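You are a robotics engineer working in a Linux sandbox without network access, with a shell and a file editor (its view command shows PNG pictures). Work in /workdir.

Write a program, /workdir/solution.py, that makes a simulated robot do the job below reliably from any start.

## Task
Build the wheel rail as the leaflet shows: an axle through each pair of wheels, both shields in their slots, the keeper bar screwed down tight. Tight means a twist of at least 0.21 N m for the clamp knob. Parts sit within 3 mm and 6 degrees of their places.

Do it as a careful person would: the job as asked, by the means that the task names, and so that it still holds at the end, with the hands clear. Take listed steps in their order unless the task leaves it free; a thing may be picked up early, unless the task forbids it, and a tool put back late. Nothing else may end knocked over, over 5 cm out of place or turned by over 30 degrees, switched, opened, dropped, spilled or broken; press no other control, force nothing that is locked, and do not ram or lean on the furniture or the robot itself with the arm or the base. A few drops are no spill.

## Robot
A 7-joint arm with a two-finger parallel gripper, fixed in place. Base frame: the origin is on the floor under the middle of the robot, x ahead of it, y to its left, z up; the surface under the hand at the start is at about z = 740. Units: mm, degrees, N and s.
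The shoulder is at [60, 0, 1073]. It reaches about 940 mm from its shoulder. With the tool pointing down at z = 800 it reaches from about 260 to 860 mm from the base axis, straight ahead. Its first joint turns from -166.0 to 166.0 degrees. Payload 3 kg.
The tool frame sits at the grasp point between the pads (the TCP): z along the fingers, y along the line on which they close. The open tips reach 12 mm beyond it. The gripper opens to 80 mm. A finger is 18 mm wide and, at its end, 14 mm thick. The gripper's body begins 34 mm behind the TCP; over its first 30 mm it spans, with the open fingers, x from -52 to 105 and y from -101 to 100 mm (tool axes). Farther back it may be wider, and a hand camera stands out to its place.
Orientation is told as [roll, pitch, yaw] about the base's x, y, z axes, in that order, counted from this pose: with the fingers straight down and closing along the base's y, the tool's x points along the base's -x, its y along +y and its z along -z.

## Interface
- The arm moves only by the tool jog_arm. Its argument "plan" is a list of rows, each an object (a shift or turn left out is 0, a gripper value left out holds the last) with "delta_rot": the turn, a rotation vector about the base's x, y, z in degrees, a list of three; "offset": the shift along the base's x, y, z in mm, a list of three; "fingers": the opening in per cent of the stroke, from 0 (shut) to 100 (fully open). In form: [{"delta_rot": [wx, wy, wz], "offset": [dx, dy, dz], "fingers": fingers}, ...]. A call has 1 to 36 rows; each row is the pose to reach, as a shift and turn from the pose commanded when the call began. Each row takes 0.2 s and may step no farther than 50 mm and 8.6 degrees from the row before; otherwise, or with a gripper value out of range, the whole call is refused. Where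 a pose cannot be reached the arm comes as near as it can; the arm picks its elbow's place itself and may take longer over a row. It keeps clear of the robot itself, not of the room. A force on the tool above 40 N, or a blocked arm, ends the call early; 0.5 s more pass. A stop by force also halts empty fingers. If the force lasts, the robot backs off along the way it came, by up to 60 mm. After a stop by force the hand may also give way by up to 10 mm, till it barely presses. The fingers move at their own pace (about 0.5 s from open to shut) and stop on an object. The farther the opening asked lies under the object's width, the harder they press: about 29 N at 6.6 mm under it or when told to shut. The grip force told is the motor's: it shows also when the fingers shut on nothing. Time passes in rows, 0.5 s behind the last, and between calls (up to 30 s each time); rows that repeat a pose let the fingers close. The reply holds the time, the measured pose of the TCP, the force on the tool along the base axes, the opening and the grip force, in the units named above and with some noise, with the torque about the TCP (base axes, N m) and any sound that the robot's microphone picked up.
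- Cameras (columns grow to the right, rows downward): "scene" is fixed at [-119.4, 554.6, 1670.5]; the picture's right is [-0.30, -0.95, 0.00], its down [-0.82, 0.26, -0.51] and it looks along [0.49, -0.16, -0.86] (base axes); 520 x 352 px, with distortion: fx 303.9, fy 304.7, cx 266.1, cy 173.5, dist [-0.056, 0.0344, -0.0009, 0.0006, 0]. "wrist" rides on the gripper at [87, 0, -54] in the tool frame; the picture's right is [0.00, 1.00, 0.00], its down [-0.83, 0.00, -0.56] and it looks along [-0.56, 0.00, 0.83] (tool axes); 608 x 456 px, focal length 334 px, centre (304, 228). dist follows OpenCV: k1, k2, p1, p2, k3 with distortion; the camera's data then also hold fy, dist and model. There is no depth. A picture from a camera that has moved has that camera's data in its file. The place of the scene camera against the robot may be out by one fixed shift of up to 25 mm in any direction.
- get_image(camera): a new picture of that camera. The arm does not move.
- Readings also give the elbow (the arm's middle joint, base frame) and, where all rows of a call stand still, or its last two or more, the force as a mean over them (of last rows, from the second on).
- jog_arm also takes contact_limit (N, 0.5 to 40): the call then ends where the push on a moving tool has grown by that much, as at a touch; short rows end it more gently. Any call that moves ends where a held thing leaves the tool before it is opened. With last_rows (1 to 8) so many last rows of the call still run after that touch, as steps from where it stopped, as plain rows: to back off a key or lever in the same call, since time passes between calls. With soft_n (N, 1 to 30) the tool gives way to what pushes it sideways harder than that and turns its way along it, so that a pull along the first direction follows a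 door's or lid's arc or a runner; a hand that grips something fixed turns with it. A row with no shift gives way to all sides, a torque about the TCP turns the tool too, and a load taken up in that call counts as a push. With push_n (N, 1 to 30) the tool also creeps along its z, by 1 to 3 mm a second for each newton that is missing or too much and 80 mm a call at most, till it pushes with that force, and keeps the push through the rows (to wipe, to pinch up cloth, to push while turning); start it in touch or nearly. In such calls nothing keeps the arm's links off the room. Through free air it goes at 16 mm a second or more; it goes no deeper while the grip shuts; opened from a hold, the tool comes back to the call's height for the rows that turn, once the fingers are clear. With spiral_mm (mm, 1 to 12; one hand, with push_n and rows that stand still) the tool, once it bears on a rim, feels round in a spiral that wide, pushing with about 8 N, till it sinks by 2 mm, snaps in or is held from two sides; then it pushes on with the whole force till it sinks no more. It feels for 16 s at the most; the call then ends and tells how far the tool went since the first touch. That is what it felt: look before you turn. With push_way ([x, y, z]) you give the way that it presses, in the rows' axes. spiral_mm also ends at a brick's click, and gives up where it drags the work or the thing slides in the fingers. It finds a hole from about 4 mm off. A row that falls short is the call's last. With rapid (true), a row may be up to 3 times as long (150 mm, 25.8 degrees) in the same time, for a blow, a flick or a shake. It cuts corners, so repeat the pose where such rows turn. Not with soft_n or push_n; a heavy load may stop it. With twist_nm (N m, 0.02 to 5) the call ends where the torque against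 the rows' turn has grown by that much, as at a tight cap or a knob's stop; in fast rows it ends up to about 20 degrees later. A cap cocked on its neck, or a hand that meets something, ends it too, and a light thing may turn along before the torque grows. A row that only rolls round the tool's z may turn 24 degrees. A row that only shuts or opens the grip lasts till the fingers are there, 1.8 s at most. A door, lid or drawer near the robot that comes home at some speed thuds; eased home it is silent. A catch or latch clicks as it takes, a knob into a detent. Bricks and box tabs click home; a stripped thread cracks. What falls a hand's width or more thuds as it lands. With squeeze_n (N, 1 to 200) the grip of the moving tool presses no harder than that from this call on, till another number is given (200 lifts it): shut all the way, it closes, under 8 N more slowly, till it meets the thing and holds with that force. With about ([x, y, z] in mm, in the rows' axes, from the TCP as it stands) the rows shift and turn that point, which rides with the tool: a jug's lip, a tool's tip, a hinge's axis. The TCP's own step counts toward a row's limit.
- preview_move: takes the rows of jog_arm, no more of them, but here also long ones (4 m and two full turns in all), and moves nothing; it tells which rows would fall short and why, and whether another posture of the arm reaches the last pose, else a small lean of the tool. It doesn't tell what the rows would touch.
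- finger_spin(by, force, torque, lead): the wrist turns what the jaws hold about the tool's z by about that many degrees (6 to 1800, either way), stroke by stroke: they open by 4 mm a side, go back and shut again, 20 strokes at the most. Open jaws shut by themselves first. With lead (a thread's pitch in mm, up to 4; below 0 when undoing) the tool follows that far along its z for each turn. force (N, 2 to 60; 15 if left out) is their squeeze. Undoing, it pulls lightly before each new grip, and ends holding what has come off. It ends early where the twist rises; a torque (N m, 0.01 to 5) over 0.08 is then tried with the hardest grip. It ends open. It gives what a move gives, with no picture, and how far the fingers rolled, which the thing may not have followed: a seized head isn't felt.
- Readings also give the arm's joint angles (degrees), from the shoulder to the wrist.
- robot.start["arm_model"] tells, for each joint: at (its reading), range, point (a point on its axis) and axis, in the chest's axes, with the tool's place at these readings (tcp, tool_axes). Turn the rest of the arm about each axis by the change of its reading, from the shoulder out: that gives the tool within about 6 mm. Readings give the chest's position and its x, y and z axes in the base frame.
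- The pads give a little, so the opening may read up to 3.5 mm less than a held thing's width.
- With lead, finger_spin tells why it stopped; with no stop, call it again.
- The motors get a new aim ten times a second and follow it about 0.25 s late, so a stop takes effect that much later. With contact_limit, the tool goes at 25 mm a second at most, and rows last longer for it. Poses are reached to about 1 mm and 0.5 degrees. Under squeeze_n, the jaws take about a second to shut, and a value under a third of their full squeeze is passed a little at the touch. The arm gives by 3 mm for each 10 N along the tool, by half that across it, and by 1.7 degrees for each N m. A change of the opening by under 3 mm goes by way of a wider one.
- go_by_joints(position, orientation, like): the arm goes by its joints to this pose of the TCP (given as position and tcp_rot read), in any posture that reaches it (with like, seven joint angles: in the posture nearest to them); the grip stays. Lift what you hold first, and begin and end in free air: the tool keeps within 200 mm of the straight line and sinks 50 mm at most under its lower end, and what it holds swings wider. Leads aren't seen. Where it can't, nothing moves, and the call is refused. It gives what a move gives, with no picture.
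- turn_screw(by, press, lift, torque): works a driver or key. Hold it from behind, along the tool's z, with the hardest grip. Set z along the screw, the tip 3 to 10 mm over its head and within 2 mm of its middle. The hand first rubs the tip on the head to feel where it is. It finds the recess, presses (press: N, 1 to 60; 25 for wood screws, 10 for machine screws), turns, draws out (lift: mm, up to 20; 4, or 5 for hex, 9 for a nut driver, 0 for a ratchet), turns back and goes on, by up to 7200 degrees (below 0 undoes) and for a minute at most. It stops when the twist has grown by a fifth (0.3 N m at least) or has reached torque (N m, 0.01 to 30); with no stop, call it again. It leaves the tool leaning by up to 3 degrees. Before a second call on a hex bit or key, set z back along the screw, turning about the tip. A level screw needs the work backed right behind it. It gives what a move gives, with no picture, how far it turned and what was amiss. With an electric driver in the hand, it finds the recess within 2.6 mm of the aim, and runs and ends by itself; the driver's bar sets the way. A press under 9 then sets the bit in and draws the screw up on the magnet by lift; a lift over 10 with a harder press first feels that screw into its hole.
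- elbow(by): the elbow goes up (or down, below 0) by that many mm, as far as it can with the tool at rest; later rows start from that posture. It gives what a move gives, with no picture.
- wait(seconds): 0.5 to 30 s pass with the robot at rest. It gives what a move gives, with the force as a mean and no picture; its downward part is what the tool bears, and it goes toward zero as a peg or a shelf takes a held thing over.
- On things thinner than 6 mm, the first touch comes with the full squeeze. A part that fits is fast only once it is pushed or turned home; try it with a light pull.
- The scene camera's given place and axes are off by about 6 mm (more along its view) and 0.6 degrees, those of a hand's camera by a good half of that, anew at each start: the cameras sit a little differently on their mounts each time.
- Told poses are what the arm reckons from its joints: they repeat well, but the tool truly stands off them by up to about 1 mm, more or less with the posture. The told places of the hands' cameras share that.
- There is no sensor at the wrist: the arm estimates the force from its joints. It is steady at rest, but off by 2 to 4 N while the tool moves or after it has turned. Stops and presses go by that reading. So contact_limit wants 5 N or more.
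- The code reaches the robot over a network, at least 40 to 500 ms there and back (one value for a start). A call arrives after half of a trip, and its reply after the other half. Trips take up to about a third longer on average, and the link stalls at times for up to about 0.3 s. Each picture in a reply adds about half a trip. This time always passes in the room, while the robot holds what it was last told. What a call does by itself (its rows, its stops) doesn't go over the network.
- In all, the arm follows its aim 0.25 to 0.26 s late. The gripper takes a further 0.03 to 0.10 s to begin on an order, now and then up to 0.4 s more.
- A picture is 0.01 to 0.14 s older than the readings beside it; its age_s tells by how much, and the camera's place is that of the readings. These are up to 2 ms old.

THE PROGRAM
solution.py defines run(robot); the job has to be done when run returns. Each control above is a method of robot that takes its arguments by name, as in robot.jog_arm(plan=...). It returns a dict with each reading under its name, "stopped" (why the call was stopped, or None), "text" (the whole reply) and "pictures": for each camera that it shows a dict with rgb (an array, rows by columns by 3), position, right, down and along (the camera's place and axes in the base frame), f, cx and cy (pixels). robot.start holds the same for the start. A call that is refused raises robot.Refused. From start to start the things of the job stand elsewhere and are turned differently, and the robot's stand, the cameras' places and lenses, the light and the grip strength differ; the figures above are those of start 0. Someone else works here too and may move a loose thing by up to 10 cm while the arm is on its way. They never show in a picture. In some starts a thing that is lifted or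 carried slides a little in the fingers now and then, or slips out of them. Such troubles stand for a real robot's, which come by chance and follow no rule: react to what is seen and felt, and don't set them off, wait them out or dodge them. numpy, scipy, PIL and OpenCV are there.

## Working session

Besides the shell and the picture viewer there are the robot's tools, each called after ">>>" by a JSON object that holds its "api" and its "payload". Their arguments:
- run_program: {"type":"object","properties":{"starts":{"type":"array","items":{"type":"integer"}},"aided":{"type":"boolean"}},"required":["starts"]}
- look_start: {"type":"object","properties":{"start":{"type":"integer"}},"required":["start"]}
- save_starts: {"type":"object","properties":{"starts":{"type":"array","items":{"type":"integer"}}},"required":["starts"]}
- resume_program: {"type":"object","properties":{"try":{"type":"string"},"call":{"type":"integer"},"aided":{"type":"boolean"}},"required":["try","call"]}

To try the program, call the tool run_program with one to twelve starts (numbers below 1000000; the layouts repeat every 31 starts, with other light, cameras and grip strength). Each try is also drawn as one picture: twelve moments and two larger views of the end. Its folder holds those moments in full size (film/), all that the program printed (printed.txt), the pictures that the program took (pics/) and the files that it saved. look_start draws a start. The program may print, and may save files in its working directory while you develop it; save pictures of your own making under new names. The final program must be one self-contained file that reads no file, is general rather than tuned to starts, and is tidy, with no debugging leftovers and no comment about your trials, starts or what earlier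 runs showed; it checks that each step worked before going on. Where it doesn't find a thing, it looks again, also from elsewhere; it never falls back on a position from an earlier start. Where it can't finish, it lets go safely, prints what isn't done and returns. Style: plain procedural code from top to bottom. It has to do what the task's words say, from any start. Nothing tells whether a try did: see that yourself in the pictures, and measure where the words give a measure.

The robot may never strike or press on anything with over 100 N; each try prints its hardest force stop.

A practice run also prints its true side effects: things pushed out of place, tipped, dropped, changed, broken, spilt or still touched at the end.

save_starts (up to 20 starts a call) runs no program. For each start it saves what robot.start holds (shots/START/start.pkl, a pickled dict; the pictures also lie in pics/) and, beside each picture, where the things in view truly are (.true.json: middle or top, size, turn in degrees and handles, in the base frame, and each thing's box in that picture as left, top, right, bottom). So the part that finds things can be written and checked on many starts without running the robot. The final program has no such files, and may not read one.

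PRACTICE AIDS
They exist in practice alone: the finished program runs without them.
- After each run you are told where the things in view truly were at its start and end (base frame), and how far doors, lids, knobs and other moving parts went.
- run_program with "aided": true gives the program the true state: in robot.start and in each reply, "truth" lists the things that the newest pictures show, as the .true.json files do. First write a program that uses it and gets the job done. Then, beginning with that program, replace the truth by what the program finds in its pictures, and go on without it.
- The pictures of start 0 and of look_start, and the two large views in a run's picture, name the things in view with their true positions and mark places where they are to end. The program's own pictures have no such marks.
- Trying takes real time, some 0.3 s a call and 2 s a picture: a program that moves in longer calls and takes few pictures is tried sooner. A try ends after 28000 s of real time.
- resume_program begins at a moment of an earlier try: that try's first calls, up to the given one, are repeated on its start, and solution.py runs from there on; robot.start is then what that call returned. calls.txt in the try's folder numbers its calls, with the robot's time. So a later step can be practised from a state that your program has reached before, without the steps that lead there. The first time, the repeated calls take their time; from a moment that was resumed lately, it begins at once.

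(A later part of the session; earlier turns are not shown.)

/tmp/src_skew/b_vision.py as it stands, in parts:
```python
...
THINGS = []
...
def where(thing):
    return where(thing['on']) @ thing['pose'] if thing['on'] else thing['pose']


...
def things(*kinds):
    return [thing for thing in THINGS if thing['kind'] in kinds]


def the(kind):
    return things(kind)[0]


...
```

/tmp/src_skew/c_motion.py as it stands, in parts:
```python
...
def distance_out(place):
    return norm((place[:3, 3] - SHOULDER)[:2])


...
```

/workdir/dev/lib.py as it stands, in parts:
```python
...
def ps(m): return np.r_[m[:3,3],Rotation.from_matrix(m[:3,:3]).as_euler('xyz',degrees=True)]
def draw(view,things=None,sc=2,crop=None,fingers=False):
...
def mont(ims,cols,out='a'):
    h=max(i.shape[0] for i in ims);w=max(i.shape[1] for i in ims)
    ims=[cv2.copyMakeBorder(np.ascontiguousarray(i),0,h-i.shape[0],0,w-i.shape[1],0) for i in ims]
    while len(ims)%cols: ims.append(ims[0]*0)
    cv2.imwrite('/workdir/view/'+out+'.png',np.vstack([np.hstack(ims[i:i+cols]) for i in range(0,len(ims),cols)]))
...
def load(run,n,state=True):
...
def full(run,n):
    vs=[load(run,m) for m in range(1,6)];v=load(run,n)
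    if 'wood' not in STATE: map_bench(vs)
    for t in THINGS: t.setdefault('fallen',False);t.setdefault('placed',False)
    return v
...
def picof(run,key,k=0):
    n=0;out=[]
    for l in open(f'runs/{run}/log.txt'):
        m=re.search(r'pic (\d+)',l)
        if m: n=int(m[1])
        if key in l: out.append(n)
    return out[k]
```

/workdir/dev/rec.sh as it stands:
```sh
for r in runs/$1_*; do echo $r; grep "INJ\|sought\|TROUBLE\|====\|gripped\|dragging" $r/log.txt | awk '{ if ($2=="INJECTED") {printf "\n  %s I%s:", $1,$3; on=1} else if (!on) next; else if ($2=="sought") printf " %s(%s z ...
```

>>> {"api": "run_program", "payload": {"starts": [124,142,126,128,136,137,138,141]}}

```text
start 124: the program ran to its end; ended at 732 s after 351 calls; force stops 2, the hardest at 40 N; side effects: none; picture: runs/040_start124/film.png
truly, at the start (base frame, mm): wheel rail frame middle [472.0, 481.0, 764.0], turned -40.0 degrees; rail wheel middle [56.0, 639.0, 779.0], turned -61.0 degrees; rail wheel middle [99.0, 562.0, 779.0], turned -61.0 degrees; rail wheel middle [110.0, 669.0, 779.0], turned -61.0 degrees; rail wheel middle [153.0, 593.0, 779.0], turned -61.0 degrees; rail wheel middle [164.0, 700.0, 779.0], turned -61.0 degrees; rail wheel middle [207.0, 623.0, 779.0], turned -61.0 degrees; rail wheel middle [218.0, 730.0, 779.0], turned -61.0 degrees; rail wheel middle [261.0, 653.0, 779.0], turned -61.0 degrees; steel axle middle [594.0, 249.0, 766.0], turned -43.0 degrees; steel axle middle [626.0, 219.0, 766.0], turned -43.0 degrees; steel axle middle [658.0, 189.0, 766.0], turned -43.0 degrees; steel axle middle [691.0, 159.0, 766.0], turned -43.0 degrees; side shield middle [287.0, 287.0, 768.0], turned -45.0 degrees; side shield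 middle [317.0, 317.0, 768.0], turned -45.0 degrees; keeper bar middle [392.0, 389.0, 759.0], turned 140.0 degrees
truly, at the end (base frame, mm): wheel rail frame middle [473.0, 481.0, 764.0], turned -40.0 degrees; rail wheel middle [460.0, 517.0, 783.0], turned -40.0 degrees; rail wheel middle [411.0, 558.0, 783.0], turned -40.0 degrees; rail wheel middle [509.0, 475.0, 783.0], turned -40.0 degrees; rail wheel middle [386.0, 528.0, 783.0], turned -40.0 degrees; rail wheel middle [557.0, 435.0, 783.0], turned -40.0 degrees; rail wheel middle [435.0, 486.0, 783.0], turned -40.0 degrees; rail wheel middle [534.0, 404.0, 783.0], turned -40.0 degrees; rail wheel middle [484.0, 445.0, 783.0], turned -40.0 degrees; steel axle middle [620.0, 499.0, 744.0], turned 29.0 degrees; steel axle middle [399.0, 543.0, 784.0], turned -40.0 degrees; steel axle middle [448.0, 502.0, 784.0], turned -40.0 degrees; steel axle middle [497.0, 461.0, 784.0], turned -40.0 degrees; side shield middle [287.0, 287.0, 768.0], turned -45.0 degrees; side shield middle [317.0, 317.0, 768.0], turned -45.0 degrees; keeper bar middle [392.0, 389.0, 759.0], turned 140.0 degrees
Trouble: the axle has slipped out of the fingers.
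Trouble: the axle is hemmed in.
Trouble: the axle has slipped out of the fingers.
Trouble: the axle has slipped out of the fingers.
Trouble: the axle has slipped out of the fingers.
Trouble: the hand cannot get at the axle.
Trouble: the hand cannot get at the axle.
FAILED 11

start 142: the program ran to its end; ended at 923 s after 486 calls; force stops 0; side effects: none; picture: runs/040_start142/film.png
truly, at the start (base frame, mm): wheel rail frame middle [469.0, 531.0, 764.0], turned -31.0 degrees; rail wheel middle [28.0, 710.0, 779.0], turned -67.0 degrees; rail wheel middle [63.0, 629.0, 779.0], turned -67.0 degrees; rail wheel middle [85.0, 735.0, 779.0], turned -67.0 degrees; rail wheel middle [120.0, 654.0, 779.0], turned -67.0 degrees; rail wheel middle [142.0, 759.0, 779.0], turned -67.0 degrees; rail wheel middle [177.0, 678.0, 779.0], turned -67.0 degrees; rail wheel middle [199.0, 784.0, 779.0], turned -67.0 degrees; rail wheel middle [234.0, 703.0, 779.0], turned -67.0 degrees; steel axle middle [618.0, 309.0, 766.0], turned -45.0 degrees; steel axle middle [649.0, 278.0, 766.0], turned -45.0 degrees; steel axle middle [680.0, 247.0, 766.0], turned -45.0 degrees; steel axle middle [711.0, 216.0, 766.0], turned -45.0 degrees; side shield middle [307.0, 344.0, 768.0], turned -41.0 degrees; side shield middle [334.0, 375.0, 768.0], turned -41.0 degrees; keeper bar middle [363.0, 409.0, 764.0], turned -41.0 degrees
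truly, at the end (base frame, mm): wheel rail frame middle [469.0, 531.0, 764.0], turned -31.0 degrees; rail wheel middle [431.0, 531.0, 783.0], turned 149.0 degrees; rail wheel middle [397.0, 598.0, 783.0], turned -31.0 degrees; rail wheel middle [487.0, 498.0, 783.0], turned -31.0 degrees; rail wheel middle [376.0, 564.0, 783.0], turned -31.0 degrees; rail wheel middle [562.0, 499.0, 783.0], turned -31.0 degrees; rail wheel middle [452.0, 565.0, 783.0], turned -31.0 degrees; rail wheel middle [541.0, 465.0, 783.0], turned -31.0 degrees; rail wheel middle [507.0, 532.0, 783.0], turned -31.0 degrees; steel axle middle [386.0, 581.0, 784.0], turned -31.0 degrees; steel axle middle [441.0, 547.0, 784.0], turned -31.0 degrees; steel axle middle [496.0, 514.0, 784.0], turned 149.0 degrees; steel axle middle [551.0, 482.0, 784.0], turned -31.0 degrees; side shield middle [442.0, 488.0, 775.0], turned -31.0 degrees; side shield middle [494.0, 574.0, 775.0], turned -31.0 degrees; keeper bar middle [469.0, 531.0, 787.0], turned -31.0 degrees
Trouble: the wheel has slipped out of the fingers.
Trouble: the wheel has slipped out of the fingers.
Trouble: the axle has slipped out of the fingers.
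Trouble: the axle has slipped out of the fingers.
Trouble: the axle has slipped out of the fingers.
Trouble: the axle has slipped out of the fingers.
Trouble: the axle has slipped out of the fingers.
Trouble: the keeper has slipped out of the fingers.

start 126: the program ran to its end; ended at 715 s after 391 calls; force stops 0; side effects: none; picture: runs/040_start126/film.png
truly, at the start (base frame, mm): wheel rail frame middle [524.0, 416.0, 764.0], turned 140.0 degrees; rail wheel middle [120.0, 554.0, 779.0], turned -45.0 degrees; rail wheel middle [182.0, 492.0, 779.0], turned -45.0 degrees; rail wheel middle [164.0, 598.0, 779.0], turned -45.0 degrees; rail wheel middle [226.0, 536.0, 779.0], turned -45.0 degrees; rail wheel middle [207.0, 642.0, 779.0], turned -45.0 degrees; rail wheel middle [270.0, 580.0, 779.0], turned -45.0 degrees; rail wheel middle [251.0, 686.0, 779.0], turned -45.0 degrees; rail wheel middle [313.0, 624.0, 779.0], turned -45.0 degrees; steel axle middle [762.0, 260.0, 766.0], turned -58.0 degrees; steel axle middle [785.0, 223.0, 766.0], turned -58.0 degrees; steel axle middle [809.0, 186.0, 766.0], turned -58.0 degrees; steel axle middle [832.0, 148.0, 766.0], turned -58.0 degrees; side shield middle [329.0, 270.0, 768.0], turned -42.0 degrees; side shield middle [357.0, 301.0, 768.0], turned -42.0 degrees; keeper bar middle [386.0, 334.0, 764.0], turned -42.0 degrees
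truly, at the end (base frame, mm): wheel rail frame middle [524.0, 416.0, 764.0], turned 140.0 degrees; rail wheel middle [438.0, 462.0, 783.0], turned -40.0 degrees; rail wheel middle [464.0, 493.0, 783.0], turned -40.0 degrees; rail wheel middle [488.0, 421.0, 783.0], turned -39.0 degrees; rail wheel middle [513.0, 452.0, 783.0], turned -39.0 degrees; rail wheel middle [537.0, 381.0, 783.0], turned -40.0 degrees; rail wheel middle [562.0, 411.0, 783.0], turned -40.0 degrees; rail wheel middle [587.0, 339.0, 783.0], turned -40.0 degrees; rail wheel middle [612.0, 368.0, 783.0], turned -40.0 degrees; steel axle middle [575.0, 377.0, 793.0], turned -38.0 degrees; steel axle middle [450.0, 476.0, 784.0], turned -40.0 degrees; steel axle middle [500.0, 436.0, 784.0], turned -39.0 degrees; steel axle middle [549.0, 395.0, 784.0], turned 141.0 degrees; side shield middle [329.0, 270.0, 768.0], turned -42.0 degrees; side shield middle [357.0, 301.0, 768.0], turned -42.0 degrees; keeper bar middle [386.0, 334.0, 764.0], turned -42.0 degrees
Trouble: the wheel has slipped out of the fingers.
Trouble: the wheel has slipped out of the fingers.
Trouble: the axle has slipped out of the fingers.
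Trouble: the hand cannot get at the axle.
Trouble: the hand cannot get at the axle.
Trouble: the axle has slipped out of the fingers.
Trouble: the hand cannot get at the axle.
Trouble: the axle has slipped out of the fingers.
Trouble: the hand cannot get at the axle.
Trouble: the hand cannot get at the axle.
FAILED 11

start 128: the program ran to its end; ended at 975 s after 493 calls; force stops 0; side effects: none; picture: runs/040_start128/film.png
truly, at the start (base frame, mm): wheel rail frame middle [570.0, 461.0, 764.0], turned -39.0 degrees; rail wheel middle [184.0, 682.0, 779.0], turned -49.0 degrees; rail wheel middle [241.0, 616.0, 779.0], turned -49.0 degrees; rail wheel middle [231.0, 723.0, 779.0], turned -49.0 degrees; rail wheel middle [288.0, 656.0, 779.0], turned -49.0 degrees; rail wheel middle [278.0, 763.0, 779.0], turned -49.0 degrees; rail wheel middle [335.0, 697.0, 779.0], turned -49.0 degrees; rail wheel middle [324.0, 804.0, 779.0], turned -49.0 degrees; rail wheel middle [382.0, 737.0, 779.0], turned -49.0 degrees; steel axle middle [688.0, 238.0, 766.0], turned -45.0 degrees; steel axle middle [719.0, 207.0, 766.0], turned -45.0 degrees; steel axle middle [751.0, 176.0, 766.0], turned -45.0 degrees; steel axle middle [782.0, 145.0, 766.0], turned -45.0 degrees; side shield middle [340.0, 280.0, 768.0], turned -43.0 degrees; side shield middle [369.0, 311.0, 768.0], turned -43.0 degrees; keeper bar middle [399.0, 343.0, 764.0], turned -43.0 degrees
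truly, at the end (base frame, mm): wheel rail frame middle [570.0, 461.0, 764.0], turned -39.0 degrees; rail wheel middle [484.0, 507.0, 783.0], turned -39.0 degrees; rail wheel middle [509.0, 537.0, 783.0], turned -39.0 degrees; rail wheel middle [532.0, 465.0, 783.0], turned -39.0 degrees; rail wheel middle [558.0, 497.0, 783.0], turned -39.0 degrees; rail wheel middle [583.0, 426.0, 783.0], turned -39.0 degrees; rail wheel middle [608.0, 456.0, 783.0], turned -39.0 degrees; rail wheel middle [633.0, 386.0, 783.0], turned -39.0 degrees; rail wheel middle [658.0, 416.0, 783.0], turned -39.0 degrees; steel axle middle [495.0, 521.0, 784.0], turned 141.0 degrees; steel axle middle [545.0, 481.0, 784.0], turned -39.0 degrees; steel axle middle [595.0, 440.0, 784.0], turned -39.0 degrees; steel axle middle [645.0, 400.0, 784.0], turned 141.0 degrees; side shield middle [539.0, 422.0, 775.0], turned -39.0 degrees; side shield middle [603.0, 500.0, 775.0], turned -39.0 degrees; keeper bar middle [570.0, 461.0, 787.0], turned -39.0 degrees
Trouble: the axle has slipped out of the fingers.
Trouble: the axle has slipped out of the fingers.
Trouble: the axle has slipped out of the fingers.
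Trouble: the axle has slipped out of the fingers.
Trouble: the keeper has slipped out of the fingers.

start 136: the program ran to its end; ended at 726 s after 351 calls; force stops 0; side effects: none; picture: runs/040_start136/film.png
truly, at the start (base frame, mm): wheel rail frame middle [544.0, 505.0, 764.0], turned -49.0 degrees; rail wheel middle [130.0, 591.0, 779.0], turned -21.0 degrees; rail wheel middle [212.0, 560.0, 779.0], turned -21.0 degrees; rail wheel middle [152.0, 649.0, 779.0], turned -21.0 degrees; rail wheel middle [235.0, 618.0, 779.0], turned -21.0 degrees; rail wheel middle [174.0, 707.0, 779.0], turned -21.0 degrees; rail wheel middle [257.0, 676.0, 779.0], turned -21.0 degrees; rail wheel middle [197.0, 765.0, 779.0], turned -21.0 degrees; rail wheel middle [279.0, 734.0, 779.0], turned -21.0 degrees; steel axle middle [698.0, 257.0, 766.0], turned -44.0 degrees; steel axle middle [730.0, 227.0, 766.0], turned -44.0 degrees; steel axle middle [762.0, 196.0, 766.0], turned -44.0 degrees; steel axle middle [793.0, 166.0, 766.0], turned -44.0 degrees; side shield middle [358.0, 287.0, 768.0], turned -45.0 degrees; side shield middle [387.0, 317.0, 768.0], turned -45.0 degrees; keeper bar middle [443.0, 430.0, 759.0], turned -47.0 degrees
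truly, at the end (base frame, mm): wheel rail frame middle [542.0, 503.0, 764.0], turned -50.0 degrees; rail wheel middle [466.0, 565.0, 783.0], turned -50.0 degrees; rail wheel middle [496.0, 590.0, 783.0], turned -50.0 degrees; rail wheel middle [507.0, 516.0, 783.0], turned -50.0 degrees; rail wheel middle [538.0, 541.0, 783.0], turned -50.0 degrees; rail wheel middle [549.0, 465.0, 783.0], turned -50.0 degrees; rail wheel middle [579.0, 491.0, 783.0], turned -50.0 degrees; rail wheel middle [590.0, 416.0, 783.0], turned -50.0 degrees; rail wheel middle [620.0, 442.0, 783.0], turned -50.0 degrees; steel axle middle [655.0, 327.0, 744.0], turned 139.0 degrees; steel axle middle [793.0, 166.0, 766.0], turned -44.0 degrees; side shield middle [358.0, 287.0, 768.0], turned -45.0 degrees; side shield middle [387.0, 317.0, 768.0], turned -45.0 degrees; keeper bar middle [443.0, 430.0, 759.0], turned -47.0 degrees; clamp knob middle [831.0, 66.0, 751.0], turned -33.0 degrees; clamp knob middle [877.0, 246.0, 751.0], turned 52.0 degrees
Trouble: the axle has slipped out of the fingers.
Trouble: the axle has slipped out of the fingers.
Trouble: the axle has slipped out of the fingers.
FAILED 10

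start 137: the program ran to its end; ended at 1013 s after 479 calls; force stops 1, the hardest at 40 N; side effects: none; picture: runs/040_start137/film.png
truly, at the start (base frame, mm): wheel rail frame middle [590.0, 418.0, 764.0], turned -49.0 degrees; rail wheel middle [157.0, 607.0, 779.0], turned -40.0 degrees; rail wheel middle [224.0, 550.0, 779.0], turned -40.0 degrees; rail wheel middle [197.0, 654.0, 779.0], turned -40.0 degrees; rail wheel middle [264.0, 597.0, 779.0], turned -40.0 degrees; rail wheel middle [237.0, 701.0, 779.0], turned -40.0 degrees; rail wheel middle [304.0, 644.0, 779.0], turned -40.0 degrees; rail wheel middle [277.0, 749.0, 779.0], turned -40.0 degrees; rail wheel middle [344.0, 692.0, 779.0], turned -40.0 degrees; steel axle middle [780.0, 252.0, 766.0], turned -36.0 degrees; steel axle middle [815.0, 226.0, 766.0], turned -36.0 degrees; steel axle middle [851.0, 200.0, 766.0], turned -36.0 degrees; steel axle middle [886.0, 173.0, 766.0], turned -36.0 degrees; side shield middle [362.0, 307.0, 768.0], turned -53.0 degrees; side shield middle [396.0, 332.0, 768.0], turned -53.0 degrees; keeper bar middle [431.0, 358.0, 764.0], turned -53.0 degrees
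truly, at the end (base frame, mm): wheel rail frame middle [590.0, 418.0, 764.0], turned -49.0 degrees; rail wheel middle [512.0, 477.0, 783.0], turned -49.0 degrees; rail wheel middle [542.0, 504.0, 783.0], turned -49.0 degrees; rail wheel middle [554.0, 429.0, 783.0], turned -49.0 degrees; rail wheel middle [584.0, 455.0, 783.0], turned -49.0 degrees; rail wheel middle [597.0, 380.0, 783.0], turned -49.0 degrees; rail wheel middle [627.0, 406.0, 783.0], turned -49.0 degrees; rail wheel middle [639.0, 332.0, 783.0], turned -49.0 degrees; rail wheel middle [669.0, 357.0, 783.0], turned -49.0 degrees; steel axle middle [635.0, 372.0, 793.0], turned 133.0 degrees; steel axle middle [527.0, 490.0, 784.0], turned -49.0 degrees; steel axle middle [764.0, 299.0, 744.0], turned 154.0 degrees; steel axle middle [569.0, 442.0, 784.0], turned -49.0 degrees; side shield middle [362.0, 307.0, 768.0], turned -53.0 degrees; side shield middle [396.0, 332.0, 768.0], turned -53.0 degrees; keeper bar middle [431.0, 358.0, 764.0], turned -53.0 degrees
Trouble: the axle has slipped out of the fingers.
Trouble: the axle is nowhere to be seen.
Trouble: the axle has slipped out of the fingers.
Trouble: the hand cannot get at the axle.
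Trouble: the hand cannot get at the axle.
Trouble: the axle is nowhere to be seen.
Trouble: the hand cannot get at the axle.
Trouble: the axle is nowhere to be seen.
FAILED 10

start 138: the program ran to its end; ended at 549 s after 323 calls; force stops 0; side effects: none; picture: runs/040_start138/film.png
truly, at the start (base frame, mm): wheel rail frame middle [503.0, 434.0, 764.0], turned 132.0 degrees; rail wheel middle [119.0, 582.0, 779.0], turned -52.0 degrees; rail wheel middle [173.0, 512.0, 779.0], turned -52.0 degrees; rail wheel middle [168.0, 620.0, 779.0], turned -52.0 degrees; rail wheel middle [222.0, 551.0, 779.0], turned -52.0 degrees; rail wheel middle [216.0, 658.0, 779.0], turned -52.0 degrees; rail wheel middle [271.0, 589.0, 779.0], turned -52.0 degrees; rail wheel middle [265.0, 697.0, 779.0], turned -52.0 degrees; rail wheel middle [319.0, 627.0, 779.0], turned -52.0 degrees; steel axle middle [706.0, 259.0, 766.0], turned -47.0 degrees; steel axle middle [736.0, 227.0, 766.0], turned -47.0 degrees; steel axle middle [766.0, 194.0, 766.0], turned -47.0 degrees; steel axle middle [796.0, 162.0, 766.0], turned -47.0 degrees; side shield middle [370.0, 277.0, 768.0], turned -47.0 degrees; side shield middle [401.0, 306.0, 768.0], turned -47.0 degrees; keeper bar middle [433.0, 336.0, 764.0], turned -47.0 degrees
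truly, at the end (base frame, mm): wheel rail frame middle [503.0, 434.0, 764.0], turned 132.0 degrees; rail wheel middle [496.0, 471.0, 783.0], turned -48.0 degrees; rail wheel middle [454.0, 518.0, 783.0], turned -48.0 degrees; rail wheel middle [539.0, 423.0, 783.0], turned -48.0 degrees; rail wheel middle [424.0, 492.0, 783.0], turned -48.0 degrees; rail wheel middle [509.0, 397.0, 783.0], turned -48.0 degrees; rail wheel middle [467.0, 445.0, 783.0], turned -48.0 degrees; rail wheel middle [553.0, 349.0, 783.0], turned -48.0 degrees; rail wheel middle [583.0, 375.0, 783.0], turned -48.0 degrees; steel axle middle [439.0, 506.0, 784.0], turned -48.0 degrees; steel axle middle [814.0, 346.0, 744.0], turned -62.0 degrees; side shield middle [370.0, 277.0, 768.0], turned -47.0 degrees; side shield middle [401.0, 306.0, 768.0], turned -47.0 degrees; keeper bar middle [433.0, 336.0, 764.0], turned -47.0 degrees; clamp knob middle [684.0, 155.0, 759.0], turned -136.0 degrees; clamp knob middle [850.0, 88.0, 751.0], turned -131.0 degrees
Trouble: the axle has slipped out of the fingers.
Trouble: the axle is hemmed in.
Trouble: the axle is hemmed in.
Trouble: the axle has slipped out of the fingers.
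Trouble: the axle is hemmed in.
Trouble: the axle has slipped out of the fingers.
Trouble: the axle is hemmed in.
Trouble: the hand cannot get at the axle.
Trouble: the hand cannot get at the axle.
FAILED 11

start 141: the program ran to its end; ended at 855 s after 415 calls; force stops 1, the hardest at 40 N; side effects: none; picture: runs/040_start141/film.png
truly, at the start (base frame, mm): wheel rail frame middle [484.0, 479.0, 764.0], turned -59.0 degrees; rail wheel middle [100.0, 603.0, 779.0], turned -28.0 degrees; rail wheel middle [178.0, 562.0, 779.0], turned -28.0 degrees; rail wheel middle [130.0, 658.0, 779.0], turned -28.0 degrees; rail wheel middle [207.0, 616.0, 779.0], turned -28.0 degrees; rail wheel middle [159.0, 712.0, 779.0], turned -28.0 degrees; rail wheel middle [237.0, 671.0, 779.0], turned -28.0 degrees; rail wheel middle [189.0, 767.0, 779.0], turned -28.0 degrees; rail wheel middle [266.0, 725.0, 779.0], turned -28.0 degrees; steel axle middle [791.0, 271.0, 766.0], turned -79.0 degrees; steel axle middle [799.0, 228.0, 766.0], turned -79.0 degrees; steel axle middle [807.0, 185.0, 766.0], turned -79.0 degrees; steel axle middle [815.0, 141.0, 766.0], turned -79.0 degrees; side shield middle [324.0, 301.0, 768.0], turned -47.0 degrees; side shield middle [355.0, 330.0, 768.0], turned -47.0 degrees; keeper bar middle [387.0, 360.0, 764.0], turned -47.0 degrees
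truly, at the end (base frame, mm): wheel rail frame middle [484.0, 479.0, 764.0], turned -59.0 degrees; rail wheel middle [418.0, 551.0, 783.0], turned -59.0 degrees; rail wheel middle [452.0, 572.0, 783.0], turned -59.0 degrees; rail wheel middle [451.0, 497.0, 783.0], turned -59.0 degrees; rail wheel middle [484.0, 517.0, 783.0], turned -59.0 degrees; rail wheel middle [485.0, 442.0, 783.0], turned -59.0 degrees; rail wheel middle [518.0, 461.0, 783.0], turned -59.0 degrees; rail wheel middle [518.0, 387.0, 783.0], turned -59.0 degrees; rail wheel middle [552.0, 408.0, 783.0], turned -59.0 degrees; steel axle middle [535.0, 397.0, 784.0], turned -59.0 degrees; steel axle middle [502.0, 452.0, 784.0], turned 121.0 degrees; steel axle middle [468.0, 507.0, 784.0], turned 121.0 degrees; steel axle middle [435.0, 561.0, 784.0], turned 121.0 degrees; side shield middle [441.0, 452.0, 775.0], turned -59.0 degrees; side shield middle [528.0, 504.0, 775.0], turned -59.0 degrees; keeper bar middle [399.0, 394.0, 762.0], turned -55.0 degrees
Trouble: the axle has slipped out of the fingers.
Trouble: the axle has slipped out of the fingers.
Trouble: the axle has slipped out of the fingers.
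Trouble: the axle has slipped out of the fingers.
Trouble: a move fell short (stopped in row 1: the force on the tool passed its limit at 40 N (the readings are from after the stop); the commanded pose is now the measured one).
Trouble: the keeper has slipped out of the fingers.
Trouble: the hand cannot get at the keeper.
Trouble: the hand cannot get at the keeper.
FAILED 14
```

```bash
cd /workdir && sh dev/rec.sh 040 420
```

```text
runs/040_start124

  239 I8: axle(T z742.6 r-0.00 p1.56) !axle-is-hemmed-in g6.80T DONE
  326 I8: axle(T z756.2 r0.00 p0.42) DRAG axle(T z756.0 r-0.00 p0.65) DRAG axle(T z755.7 r-0.00 p0.98) g6.80F g6.80T DONE
  507 I5: axle(T z758.3 r0.00 p-21.0) g6.80F !axle-has-slipped-out axle(T z768.5 r-0.00 p4.85) g6.80F g6.80T DONE

runs/040_start126

  267 I8: axle(T z792.9 r0.00 p-0.08) !hand-cannot-get-at g7.00T DONE
  470 I5: axle(T z755.9 r0.00 p0.41) g6.70F g6.70T DONE
  595 I4: axle(T z761.3 r0.00 p-16.1) g7.20F g7.00T DONE

runs/040_start128

  238 I5: axle(T z750.3 r-0.00 p-8.71) g6.40F g6.70T DONE
  360 I7: axle(T z747.4 r-0.00 p-5.71) DRAG axle(T z741.6 r0.00 p-0.31) DRAG axle(T z743.7 r0.00 p0.01) g6.40F g6.70T DONE
  546 I4: axle(T z763.8 r-0.00 p-17.2) g6.70F g6.90T DONE
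  651 I5: axle(T z752.2 r-0.00 p-9.61) g6.90F g6.90T DONE
  830 I3: keeper(T z742.2 r0.07 p-0.41) g15.90T DONE

runs/040_start136

  218 I4: axle(T z743.1 r0.00 p0.11) g6.60F g6.80T DONE
  303 I3: axle(T z770.8 r0.00 p1.51) g7.00F g7.00T DONE
  399 I5: axle(T z743.4 r0.00 p-0.19) DRAG axle(T z742.8 r0.00 p0.12) DRAG axle(T z742.8 r0.00 p-0.18) DRAG axle(T z743.0 r0.00 p0.05) DRAG axle(T z743.3 r0.00 p-0.04) DRAG axle(T z743.0 r-0.00 p-0.26) DRAG axle(T z743.1 r0.00 p0.05) DRAG axle(T z743.2 r-0.00 p0.40) DRAG axle(T z743.0 r-0.00 p0.06) DRAG axle(T z743.1 r-0.00 p-0.05) DRAG axle(T z743.3 r-0.00 p0.03) DRAG FAILED

runs/040_start137

  216 I7: !axle-is-nowhere-to g7.00T DONE
  448 I6: axle(T z744.0 r0.00 p2.05) !hand-cannot-get-at g6.80F g7.00T DONE

runs/040_start138

  206 I4: axle(T z744.0 r-0.00 p-0.00) !axle-is-hemmed-in g7.00T DONE
  295 I6: axle(T z752.5 r-0.00 p12.7) g6.60F g6.80T DONE
  389 I6: axle(T z744.0 r-0.00 p0.00) !axle-is-hemmed-in axle(T z743.4 r-0.00 p-0.60) DRAG axle(T z743.7 r0.00 p-0.73) g6.60F g6.80T DONE

runs/040_start141

  250 I5: axle(T z766.0 r-0.00 p0.65) g7.00F g7.00T DONE
  348 I7: axle(T z743.5 r0.00 p0.00) g6.60F g7.00T DONE
  446 I8: axle(T z755.6 r0.00 p-0.00) g6.60F g7.00T DONE
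  553 I4: axle(T z743.6 r-0.00 p-0.00) !move-fell-short-(stopped axle(T z743.2 r0.00 p0.14) g6.60F g7.00T DONE
  768 I4: keeper(T z782.0 r173.7 p-0.94) !hand-cannot-get-at keeper(T z782.1 r173.9 p-0.88) !hand-cannot-get-at FAILED

runs/040_start142

  316 I3: axle(F z766.1 r-0.00 p0.00) g7.20T DONE
  400 I7: axle(T z743.9 r0.00 p0.00) g6.80F !axle-has-slipped-out axle(T z769.8 r-0.00 p0.07) g7.20F g7.20T DONE
  537 I4: axle(T z763.8 r0.00 p-15.0) g6.80F g7.20T DONE
  628 I8: axle(T z752.4 r0.00 p-12.2) g6.80F g7.20T DONE
  802 I6: keeper(T z776.7 r0.16 p-2.58) g16.00T DONE
```

```bash
cd /workdir && cat > /tmp/a.py <<'E'
exec(open('dev/lib.py').read())
ims=[]
for r,key,k,d,kind in (('040_start124','sought',-1,-1,'axle'),('040_start126','sought',-1,-1,'axle'),('040_start136','sought',4,-1,'axle'),('040_start137','slipped',0,3,'axle'),('040_start137','sought',0,-1,'axle'),('040_start138','sought',-1,-1,'axle'),('040_start141','sought',-1,-1,'keeper'),('040_start141','fell short',0,1,'axle')):
    n=picof(r,key,k)+d; v=full(r,n+1 if d<0 else n); v=load(r,n,False); ims.append(draw(v,[t for t in THINGS if t['kind']==kind and t['fallen']],sc=1,crop=(70,0,540,380)))
    print(r,n,[(ps(inv(where(the('frame')))@where(t)),int(distance_out(where(t)))) for t in things(kind) if t['fallen']])
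mont(ims,4)
E
python /tmp/a.py | tr -s ' '; grep -A4 dragging runs/040_start136/log.txt | head -12 | cut -c1-230; grep -B4 "passed its limit" runs/040_start{124,137,141}/log.txt | cut -c14-200 | grep -v fallen
```

```text
040_start124 98 [(array([ 81.91, 114.37, 7.29, 0.01, 1.83, 158.85]), 753)]
040_start126 123 [(array([ 63.44, 2.83, 53.07, -0.01, -0.28, -88.47]), 638)]
040_start136 71 [(array([204.04, -15.9 , 2.66, -0.03, 0.1 , -86.78]), 694)]
040_start137 38 [(array([ 3.7 , -22.56, 142.13, 0.01, -0.09, 93.91]), 652)]
040_start137 86 [(array([ 3.64, -22.5 , 142.13, 0.01, -0.09, 93.9 ]), 652), (array([203.98, 53.56, 4.32, 0.01, 1.57, 113.33]), 765)]
040_start138 94 [(array([274.7 , 173.19, 3.86, 0.02, 0.02, 75.31]), 830)]
040_start141 106 [(array([ 28.43, -115.58, 42.43, 173.66, -0.91, 3.21]), 521)]
040_start141 77 [(array([235.42, 89.57, 3.64, 0.52, -0.28, 73.78]), 702)]
413 dragging [721.7 386.3 753.1 180.0 0.00 134.0] [-32.3 -31.3 0.00] False
426     . 16  [721.8 386.6 775.1] [0.13 0.35 0.04] [-0.28 0.00 -0.05] [-1.7, -0.5, -0.8] 0.25 0.00 21.40 [22, 64, 12, 62, -14, 55, 82] 
428     . 6 {'contact_limit': 9} [721.8 386.2 753.1] [0.13 -0.05 0.04] [0.21 -0.07 -0.05] [0.2, 0.6, -0.2] 0.01 0.00 22.30 [22, 66, 12, 61, -13, 53, 82] 
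430     . 12 {'contact_limit': 9} [713.5 378.0 753.9] [26.3 25.1 0.84] [0.14 -0.00 -0.25] [1.2, 1.1, -0.7] -0.18 0.00 21.70 [21, 63, 12, 66, -13, 50, 82] ["stopped in row 5: the force on the tool changed by as much as was asked; t
434     . 18  [722.0 300.6 923.6] [0.73 -0.12 -0.47] [0.42 -0.17 0.10] [3.2, 0.6, -0.7] -0.20 80.10 0.10 [5, 61, 30, 47, -8, 91, -6] 
--
439 dragging [716.0 379.9 753.1 180.0 0.00 133.8] [-32.5 -31.1 0.00] False
453     . 16  [716.0 380.0 774.2] [0.00 0.09 -0.86] [-0.21 0.07 0.30] [1.3, 0.7, 1.3] -0.14 0.00 18.20 [19, 62, 16, 66, -18, 53, 84] 
455     . 6 {'contact_limit': 9} [716.3 380.2 753.0] [0.30 0.29 -0.06] [-0.21 0.07 0.30] [0.0, -0.9, -0.5] 0.12 0.00 18.30 [19, 65, 16, 64, -18, 52, 84] 
457     . 12 {'contact_limit': 9} [712.7 376.9 753.3] [31.3 30.2 0.24] [-0.35 0.08 -0.41] [0.5, 1.7, -1.5] -0.21 0.00 19.00 [19, 64, 16, 66, -18, 51, 85] ["stopped in row 3: the force on the tool changed by as much as was asked; t
461     . 18  [715.5 294.9 923.7] [0.23 0.48 -0.37] [0.29 0.35 0.25] [0.8, 0.9, -0.2] -0.33 79.60 0.00 [2, 60, 35, 52, -11, 90, -4] 
--
t124/log.txt-380     . 23  [610.4 393.0 797.9] [0.06 0.06 -0.60] [0.00 0.00 -0.06] [-4.2, -0.6, -0.3] 0.02 0.00 24.90 [14, 46, 23, 95, -25, 43, -118] 
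t124/log.txt-382     . 6 {'contact_limit': 9} [610.6 393.2 776.3] [0.26 0.26 -0.20] [0.00 0.00 -0.06] [0.6, 1.3, 0.7] 0.02 0.00 24.60 [15, 49, 22, 94, -26, 41, -118] 
t124/log.txt-384     . 15 {'contact_limit': 7} [611.0 393.1 772.1] [0.66 0.16 23.6] [0.02 0.10 -0.06] [-1.7, -1.7, 1.5] -0.10 0.00 24.70 [15, 49, 22, 94, -26, 41, -118] ["stopped in row 5
t124/log.txt-385     . 2  [611.3 393.4 772.1] [0.30 0.30 3.00] [0.08 -0.12 0.10] [-2.4, -2.7, 6.5] 0.01 0.00 24.20 [15, 50, 22, 94, -26, 41, -118] 
t124/log.txt:386     . 12 {'contact_limit': 20} [615.5 396.5 772.1] [-33.0 -21.7 2.10] [0.19 0.09 -0.03] [-0.9, -1.5, -0.1] 0.01 0.00 0.00 [15, 50, 22, 92, -26, 42, -118] ['stops so far: 

t124/log.txt-561   pic 79
t124/log.txt-561     . fits [0.89 0.60 0.39 0.29 0.21]
t124/log.txt-561 held axle 0.89 [-0.00 -0.02 -0.77] [0.00 -0.99 -0.06]
t124/log.txt-561 measure axle board 0.86 1.00 [2.53 0.20 0.00 0.00 -0.00 -0.71]
t124/log.txt:564     . 5  [595.2 246.8 785.3] [-0.12 0.96 6.45] [-0.01 -0.13 0.17] [0.8, -0.1, 1.4] -0.12 0.00 0.00 [0, 37, 24, 115, -28, 33, -2] ['heard: thud', 'stops so far: 2, the har

t137/log.txt-613     . 28  [591.2 416.5 848.1] [0.38 -0.26 -0.04] [0.00 0.00 0.02] [-0.7, -0.6, -1.6] -0.22 0.00 16.20 [2, 48, 42, 95, -39, 52, -160] 
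t137/log.txt-614     . 6 {'contact_limit': 9} [590.7 417.0 825.7] [-0.12 0.24 -0.44] [0.00 0.00 0.02] [1.3, 0.0, 0.0] 0.12 0.00 16.30 [3, 50, 41, 95, -41, 50, -160] 
t137/log.txt-618     . 15 {'contact_limit': 7} [590.8 417.0 801.0] [-0.02 0.24 2.86] [0.00 0.00 0.02] [0.1, -0.6, 0.3] 0.05 0.00 16.10 [4, 52, 39, 94, -42, 48, -159] ["stopped in row 15: 
t137/log.txt-619     . 2  [590.8 417.0 801.0] [0.00 0.00 3.00] [0.00 0.00 0.00] [-1.2, -2.2, 5.1] 0.12 0.00 16.70 [4, 52, 39, 94, -42, 49, -159] 
t137/log.txt:625     . 29 {'contact_limit': 20} [533.6 481.6 801.0] [18.8 -21.7 2.10] [-0.15 -0.13 0.10] [-1.3, 0.5, 1.8] -0.09 0.00 0.20 [11, 52, 40, 94, -42, 49, -152] ['stops so far: 1

t141/log.txt-578     . fits [0.57 0.47 0.41 0.40 0.30]
t141/log.txt-578 measure axle 0.57 0.84 [0.07 0.35 -0.24 0.50 -0.30 -0.67]
t141/log.txt-584     . 5 {'contact_limit': 12} [682.5 324.5 775.5] [-0.30 0.12 0.79] [-0.22 0.04 0.04] [-0.8, 0.2, -0.3] 0.18 21.20 0.10 [18, 50, 10, 87, -11, 42, 19] 
t141/log.txt-586     . 7 {'contact_limit': 9} [683.3 324.4 752.3] [0.44 -0.19 2.59] [-0.41 -0.01 -0.06] [-1.7, -0.4, 6.0] 0.03 21.20 0.10 [19, 53, 10, 86, -12, 40, 19] 
t141/log.txt:587     . 2 {'squeeze_n': 200} [684.4 323.8 752.5] [1.54 -0.79 2.79] [-0.23 -0.27 -0.16] [0.0, -0.3, 1.9] -0.06 6.60 41.90 [18, 53, 10, 86, -12, 40, 19] ['stops so far: 1, th
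t141/log.txt:587 TROUBLE a move fell short (stopped in row 1: the force on the tool passed its limit at 40 N (the readings are from after the stop); the commanded pose is now the measured
```

View /workdir/view/a.png

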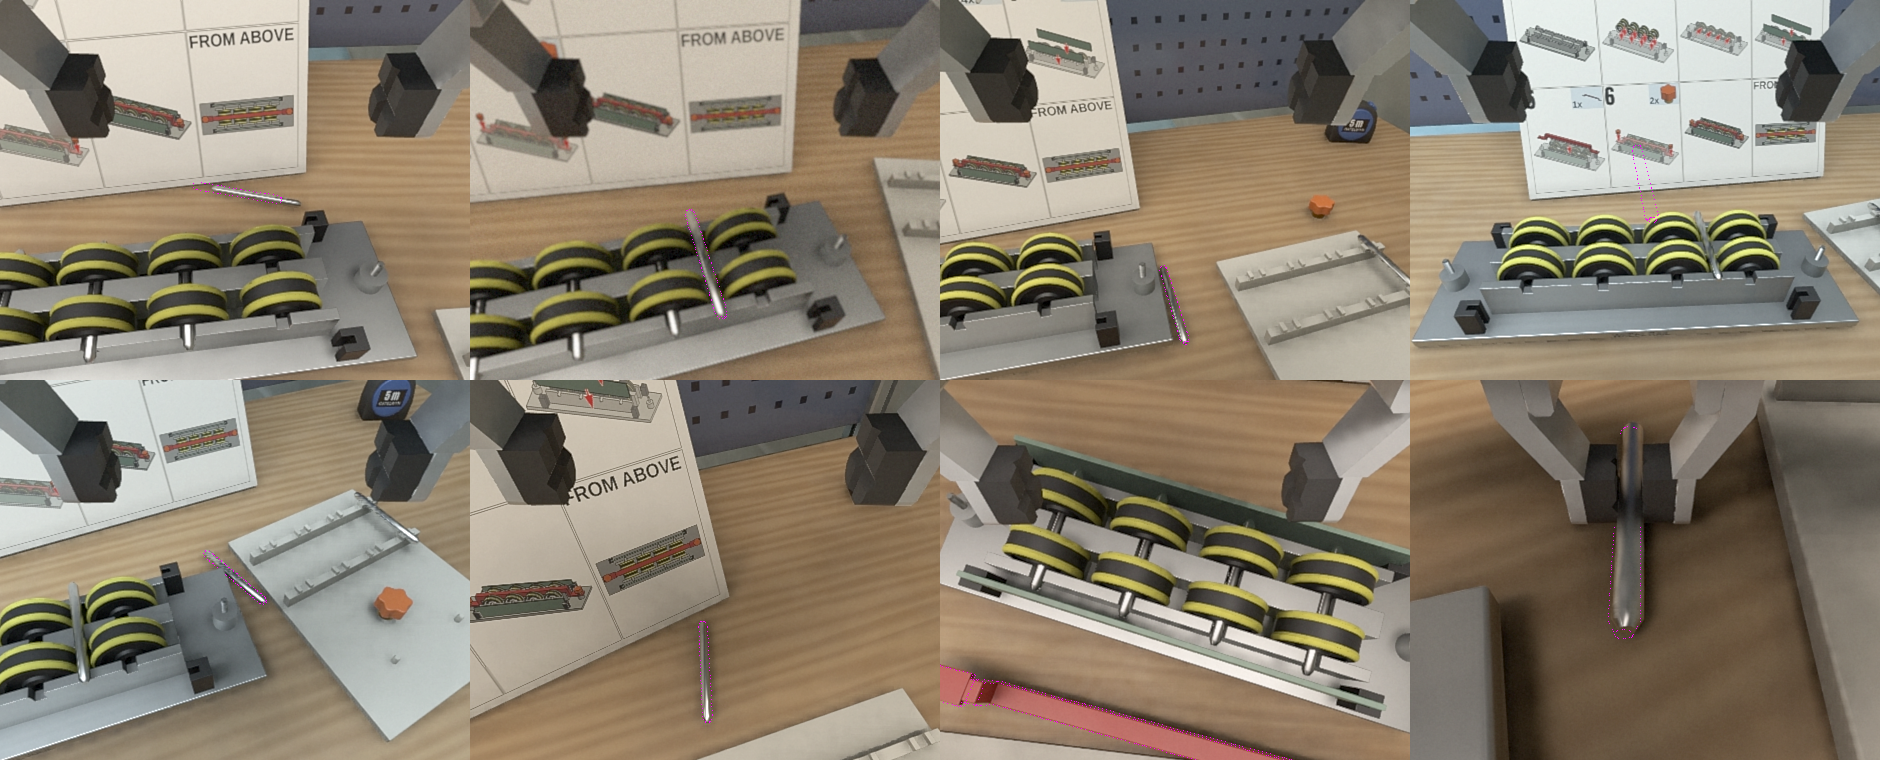

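```bash
cd /workdir && cat > /tmp/a.py <<'E'
exec(open('dev/lib.py').read())
out=[]
for r,key,k,kind in (('040_start124','sought',-1,'axle'),('040_start126','sought',-1,'axle'),('040_start136','sought',4,'axle'),('040_start137','cannot get',1,'axle'),('040_start138','sought',-1,'axle'),('040_start141','sought',-1,'keeper')):
    n=picof(r,key,k);full(r,n);t=[t for t in things(kind) if t['fallen']][-1];out.append((r,n,t['id'],where(t)))
    print(r,n,ps(inv(where(the('frame')))@where(t)),ps(inv(where(the('frame')))@where(the('leaflet'))),[ (t['kind'],t['lost']) for t in THINGS if t['lost']])
pickle.dump(out,open('/tmp/hard.pkl','wb'))
E
python /tmp/a.py | tr -s ' '; python dev/t_why.py /tmp/hard.pkl 0 1 3 4 | tr -s ' '; grep "fallen axle" runs/040_start137/log.txt | head -20 | cut -c1-100
```

```text
040_start124 99 [ 81.91 114.37 7.29 0.01 1.83 158.85] [-56.39 130.93 0. -0.01 0.02 0.76] [('axle', True)]
040_start126 124 [ 63.44 2.83 53.07 -0.01 -0.28 -88.47] [-26.85 137.43 -0.02 -0.01 0.01 -6.9 ] [('axle', True)]
040_start136 72 [204.04 -15.9 2.66 -0.03 0.1 -86.78] [-25.82 117. -0.02 -0.01 0.03 5.57] [('axle', True)]
040_start137 97 [204.01 53.64 3.84 0.01 2.05 113.05] [ 75.97 170.16 -0.03 -0.01 0.01 5.11] [('axle', True), ('axle', True)]
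040_start138 95 [274.7 173.19 3.86 0.02 0.02 75.31] [118.83 196.62 -0.09 -0.01 0.02 12.27] [('axle', True)]
040_start141 107 [ 28.43 -115.58 42.43 173.66 -0.91 3.21] [ 17.71 204.12 -0.03 -0. 0.03 12.47] [('keeper', True)]
0 [ 81.91 114.37 7.29 0.01 1.83 158.85] None [('unreached', 611), ('h-frame h-leaflet h-wheel L10', 26), ('h-frame h-leaflet h-wheel L15', 20), ('h-leaflet h-wheel L10', 18), ('f-leaflet h-axle h-frame h-leaflet h-wheel L10', 12), ('h-axle h-frame h-leaflet h-wheel L15', 10), ('h-frame h-leaflet h-wheel L20', 10), ('h-frame h-leaflet h-wheel L30', 10), ('h-axle h-frame h-leaflet h-wheel L30', 10)]
1 [ 63.44 2.83 53.07 -0.01 -0.28 -88.47] None [('unreached', 351)]
3 [204.01 53.64 3.84 0.01 2.05 113.05] None [('unreached', 818), ('f-axle board h-frame h-wheel L5', 2)]
4 [274.7 173.19 3.86 0.02 0.02 75.31] None [('unreached', 788)]
230 fallen axle 0.55 0.67 45 False [644.0 371.2 797.0 0.00 0.77 130.8]
230 fallen axle 0.64 0.33 41 False [604.9 417.6 794.7 0.00 0.30 130.9]
230 fallen axle 0.56 0.75 55 False [597.3 421.8 802.0 -0.00 -2.57 -49.9]
230 fallen axle 0.70 0.33 46 False [551.8 478.0 795.5 -0.00 0.13 -49.1]
230 fallen axle 0.54 0.00 48 False [556.4 471.9 797.0 0.00 -1.01 131.3]
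230 fallen axle 0.60 0.00 41 False [648.8 366.6 795.6 0.00 -0.54 131.2]
230 fallen axle 0.47 0.62 52 False [634.9 378.7 801.7 0.00 -3.01 -50.2]
230 fallen axle 0.83 0.00 41 False [593.1 433.1 791.6 0.00 0.14 -48.9]
230 fallen axle 0.23 0.14 26 False [542.7 504.1 786.9 0.00 -1.19 -139.0]
230 fallen axle 0.30 0.44 75 True [781.9 246.5 772.4 0.00 -0.93 52.9]
230 fallen axle 0.35 0.08 114 False [574.1 399.8 880.8 0.00 -1.33 44.3]
230 fallen axle 0.53 0.71 48 False [643.1 370.8 799.2 0.00 0.74 130.7]
230 fallen axle 0.60 0.67 53 False [603.5 416.7 798.8 0.00 -1.10 131.5]
230 fallen axle 0.00 0.00 0 False [640.4 373.4 756.1 0.00 0.00 130.6]
230 fallen axle 0.00 0.00 0 False [640.4 373.4 756.1 0.00 0.00 130.6]
230 fallen axle 0.00 0.00 0 False [601.0 419.2 756.1 0.00 0.00 131.6]
230 fallen axle 0.00 0.00 0 False [601.0 419.2 756.1 0.00 0.00 131.6]
244 fallen axle 0.47 0.33 51 False [642.1 374.2 797.6 -0.00 -3.26 132.1]
244 fallen axle 0.58 0.33 43 False [639.4 379.9 792.1 -0.00 1.42 -48.6]
244 fallen axle 0.79 0.33 41 False [643.3 376.0 790.8 0.00 0.12 131.0]
```

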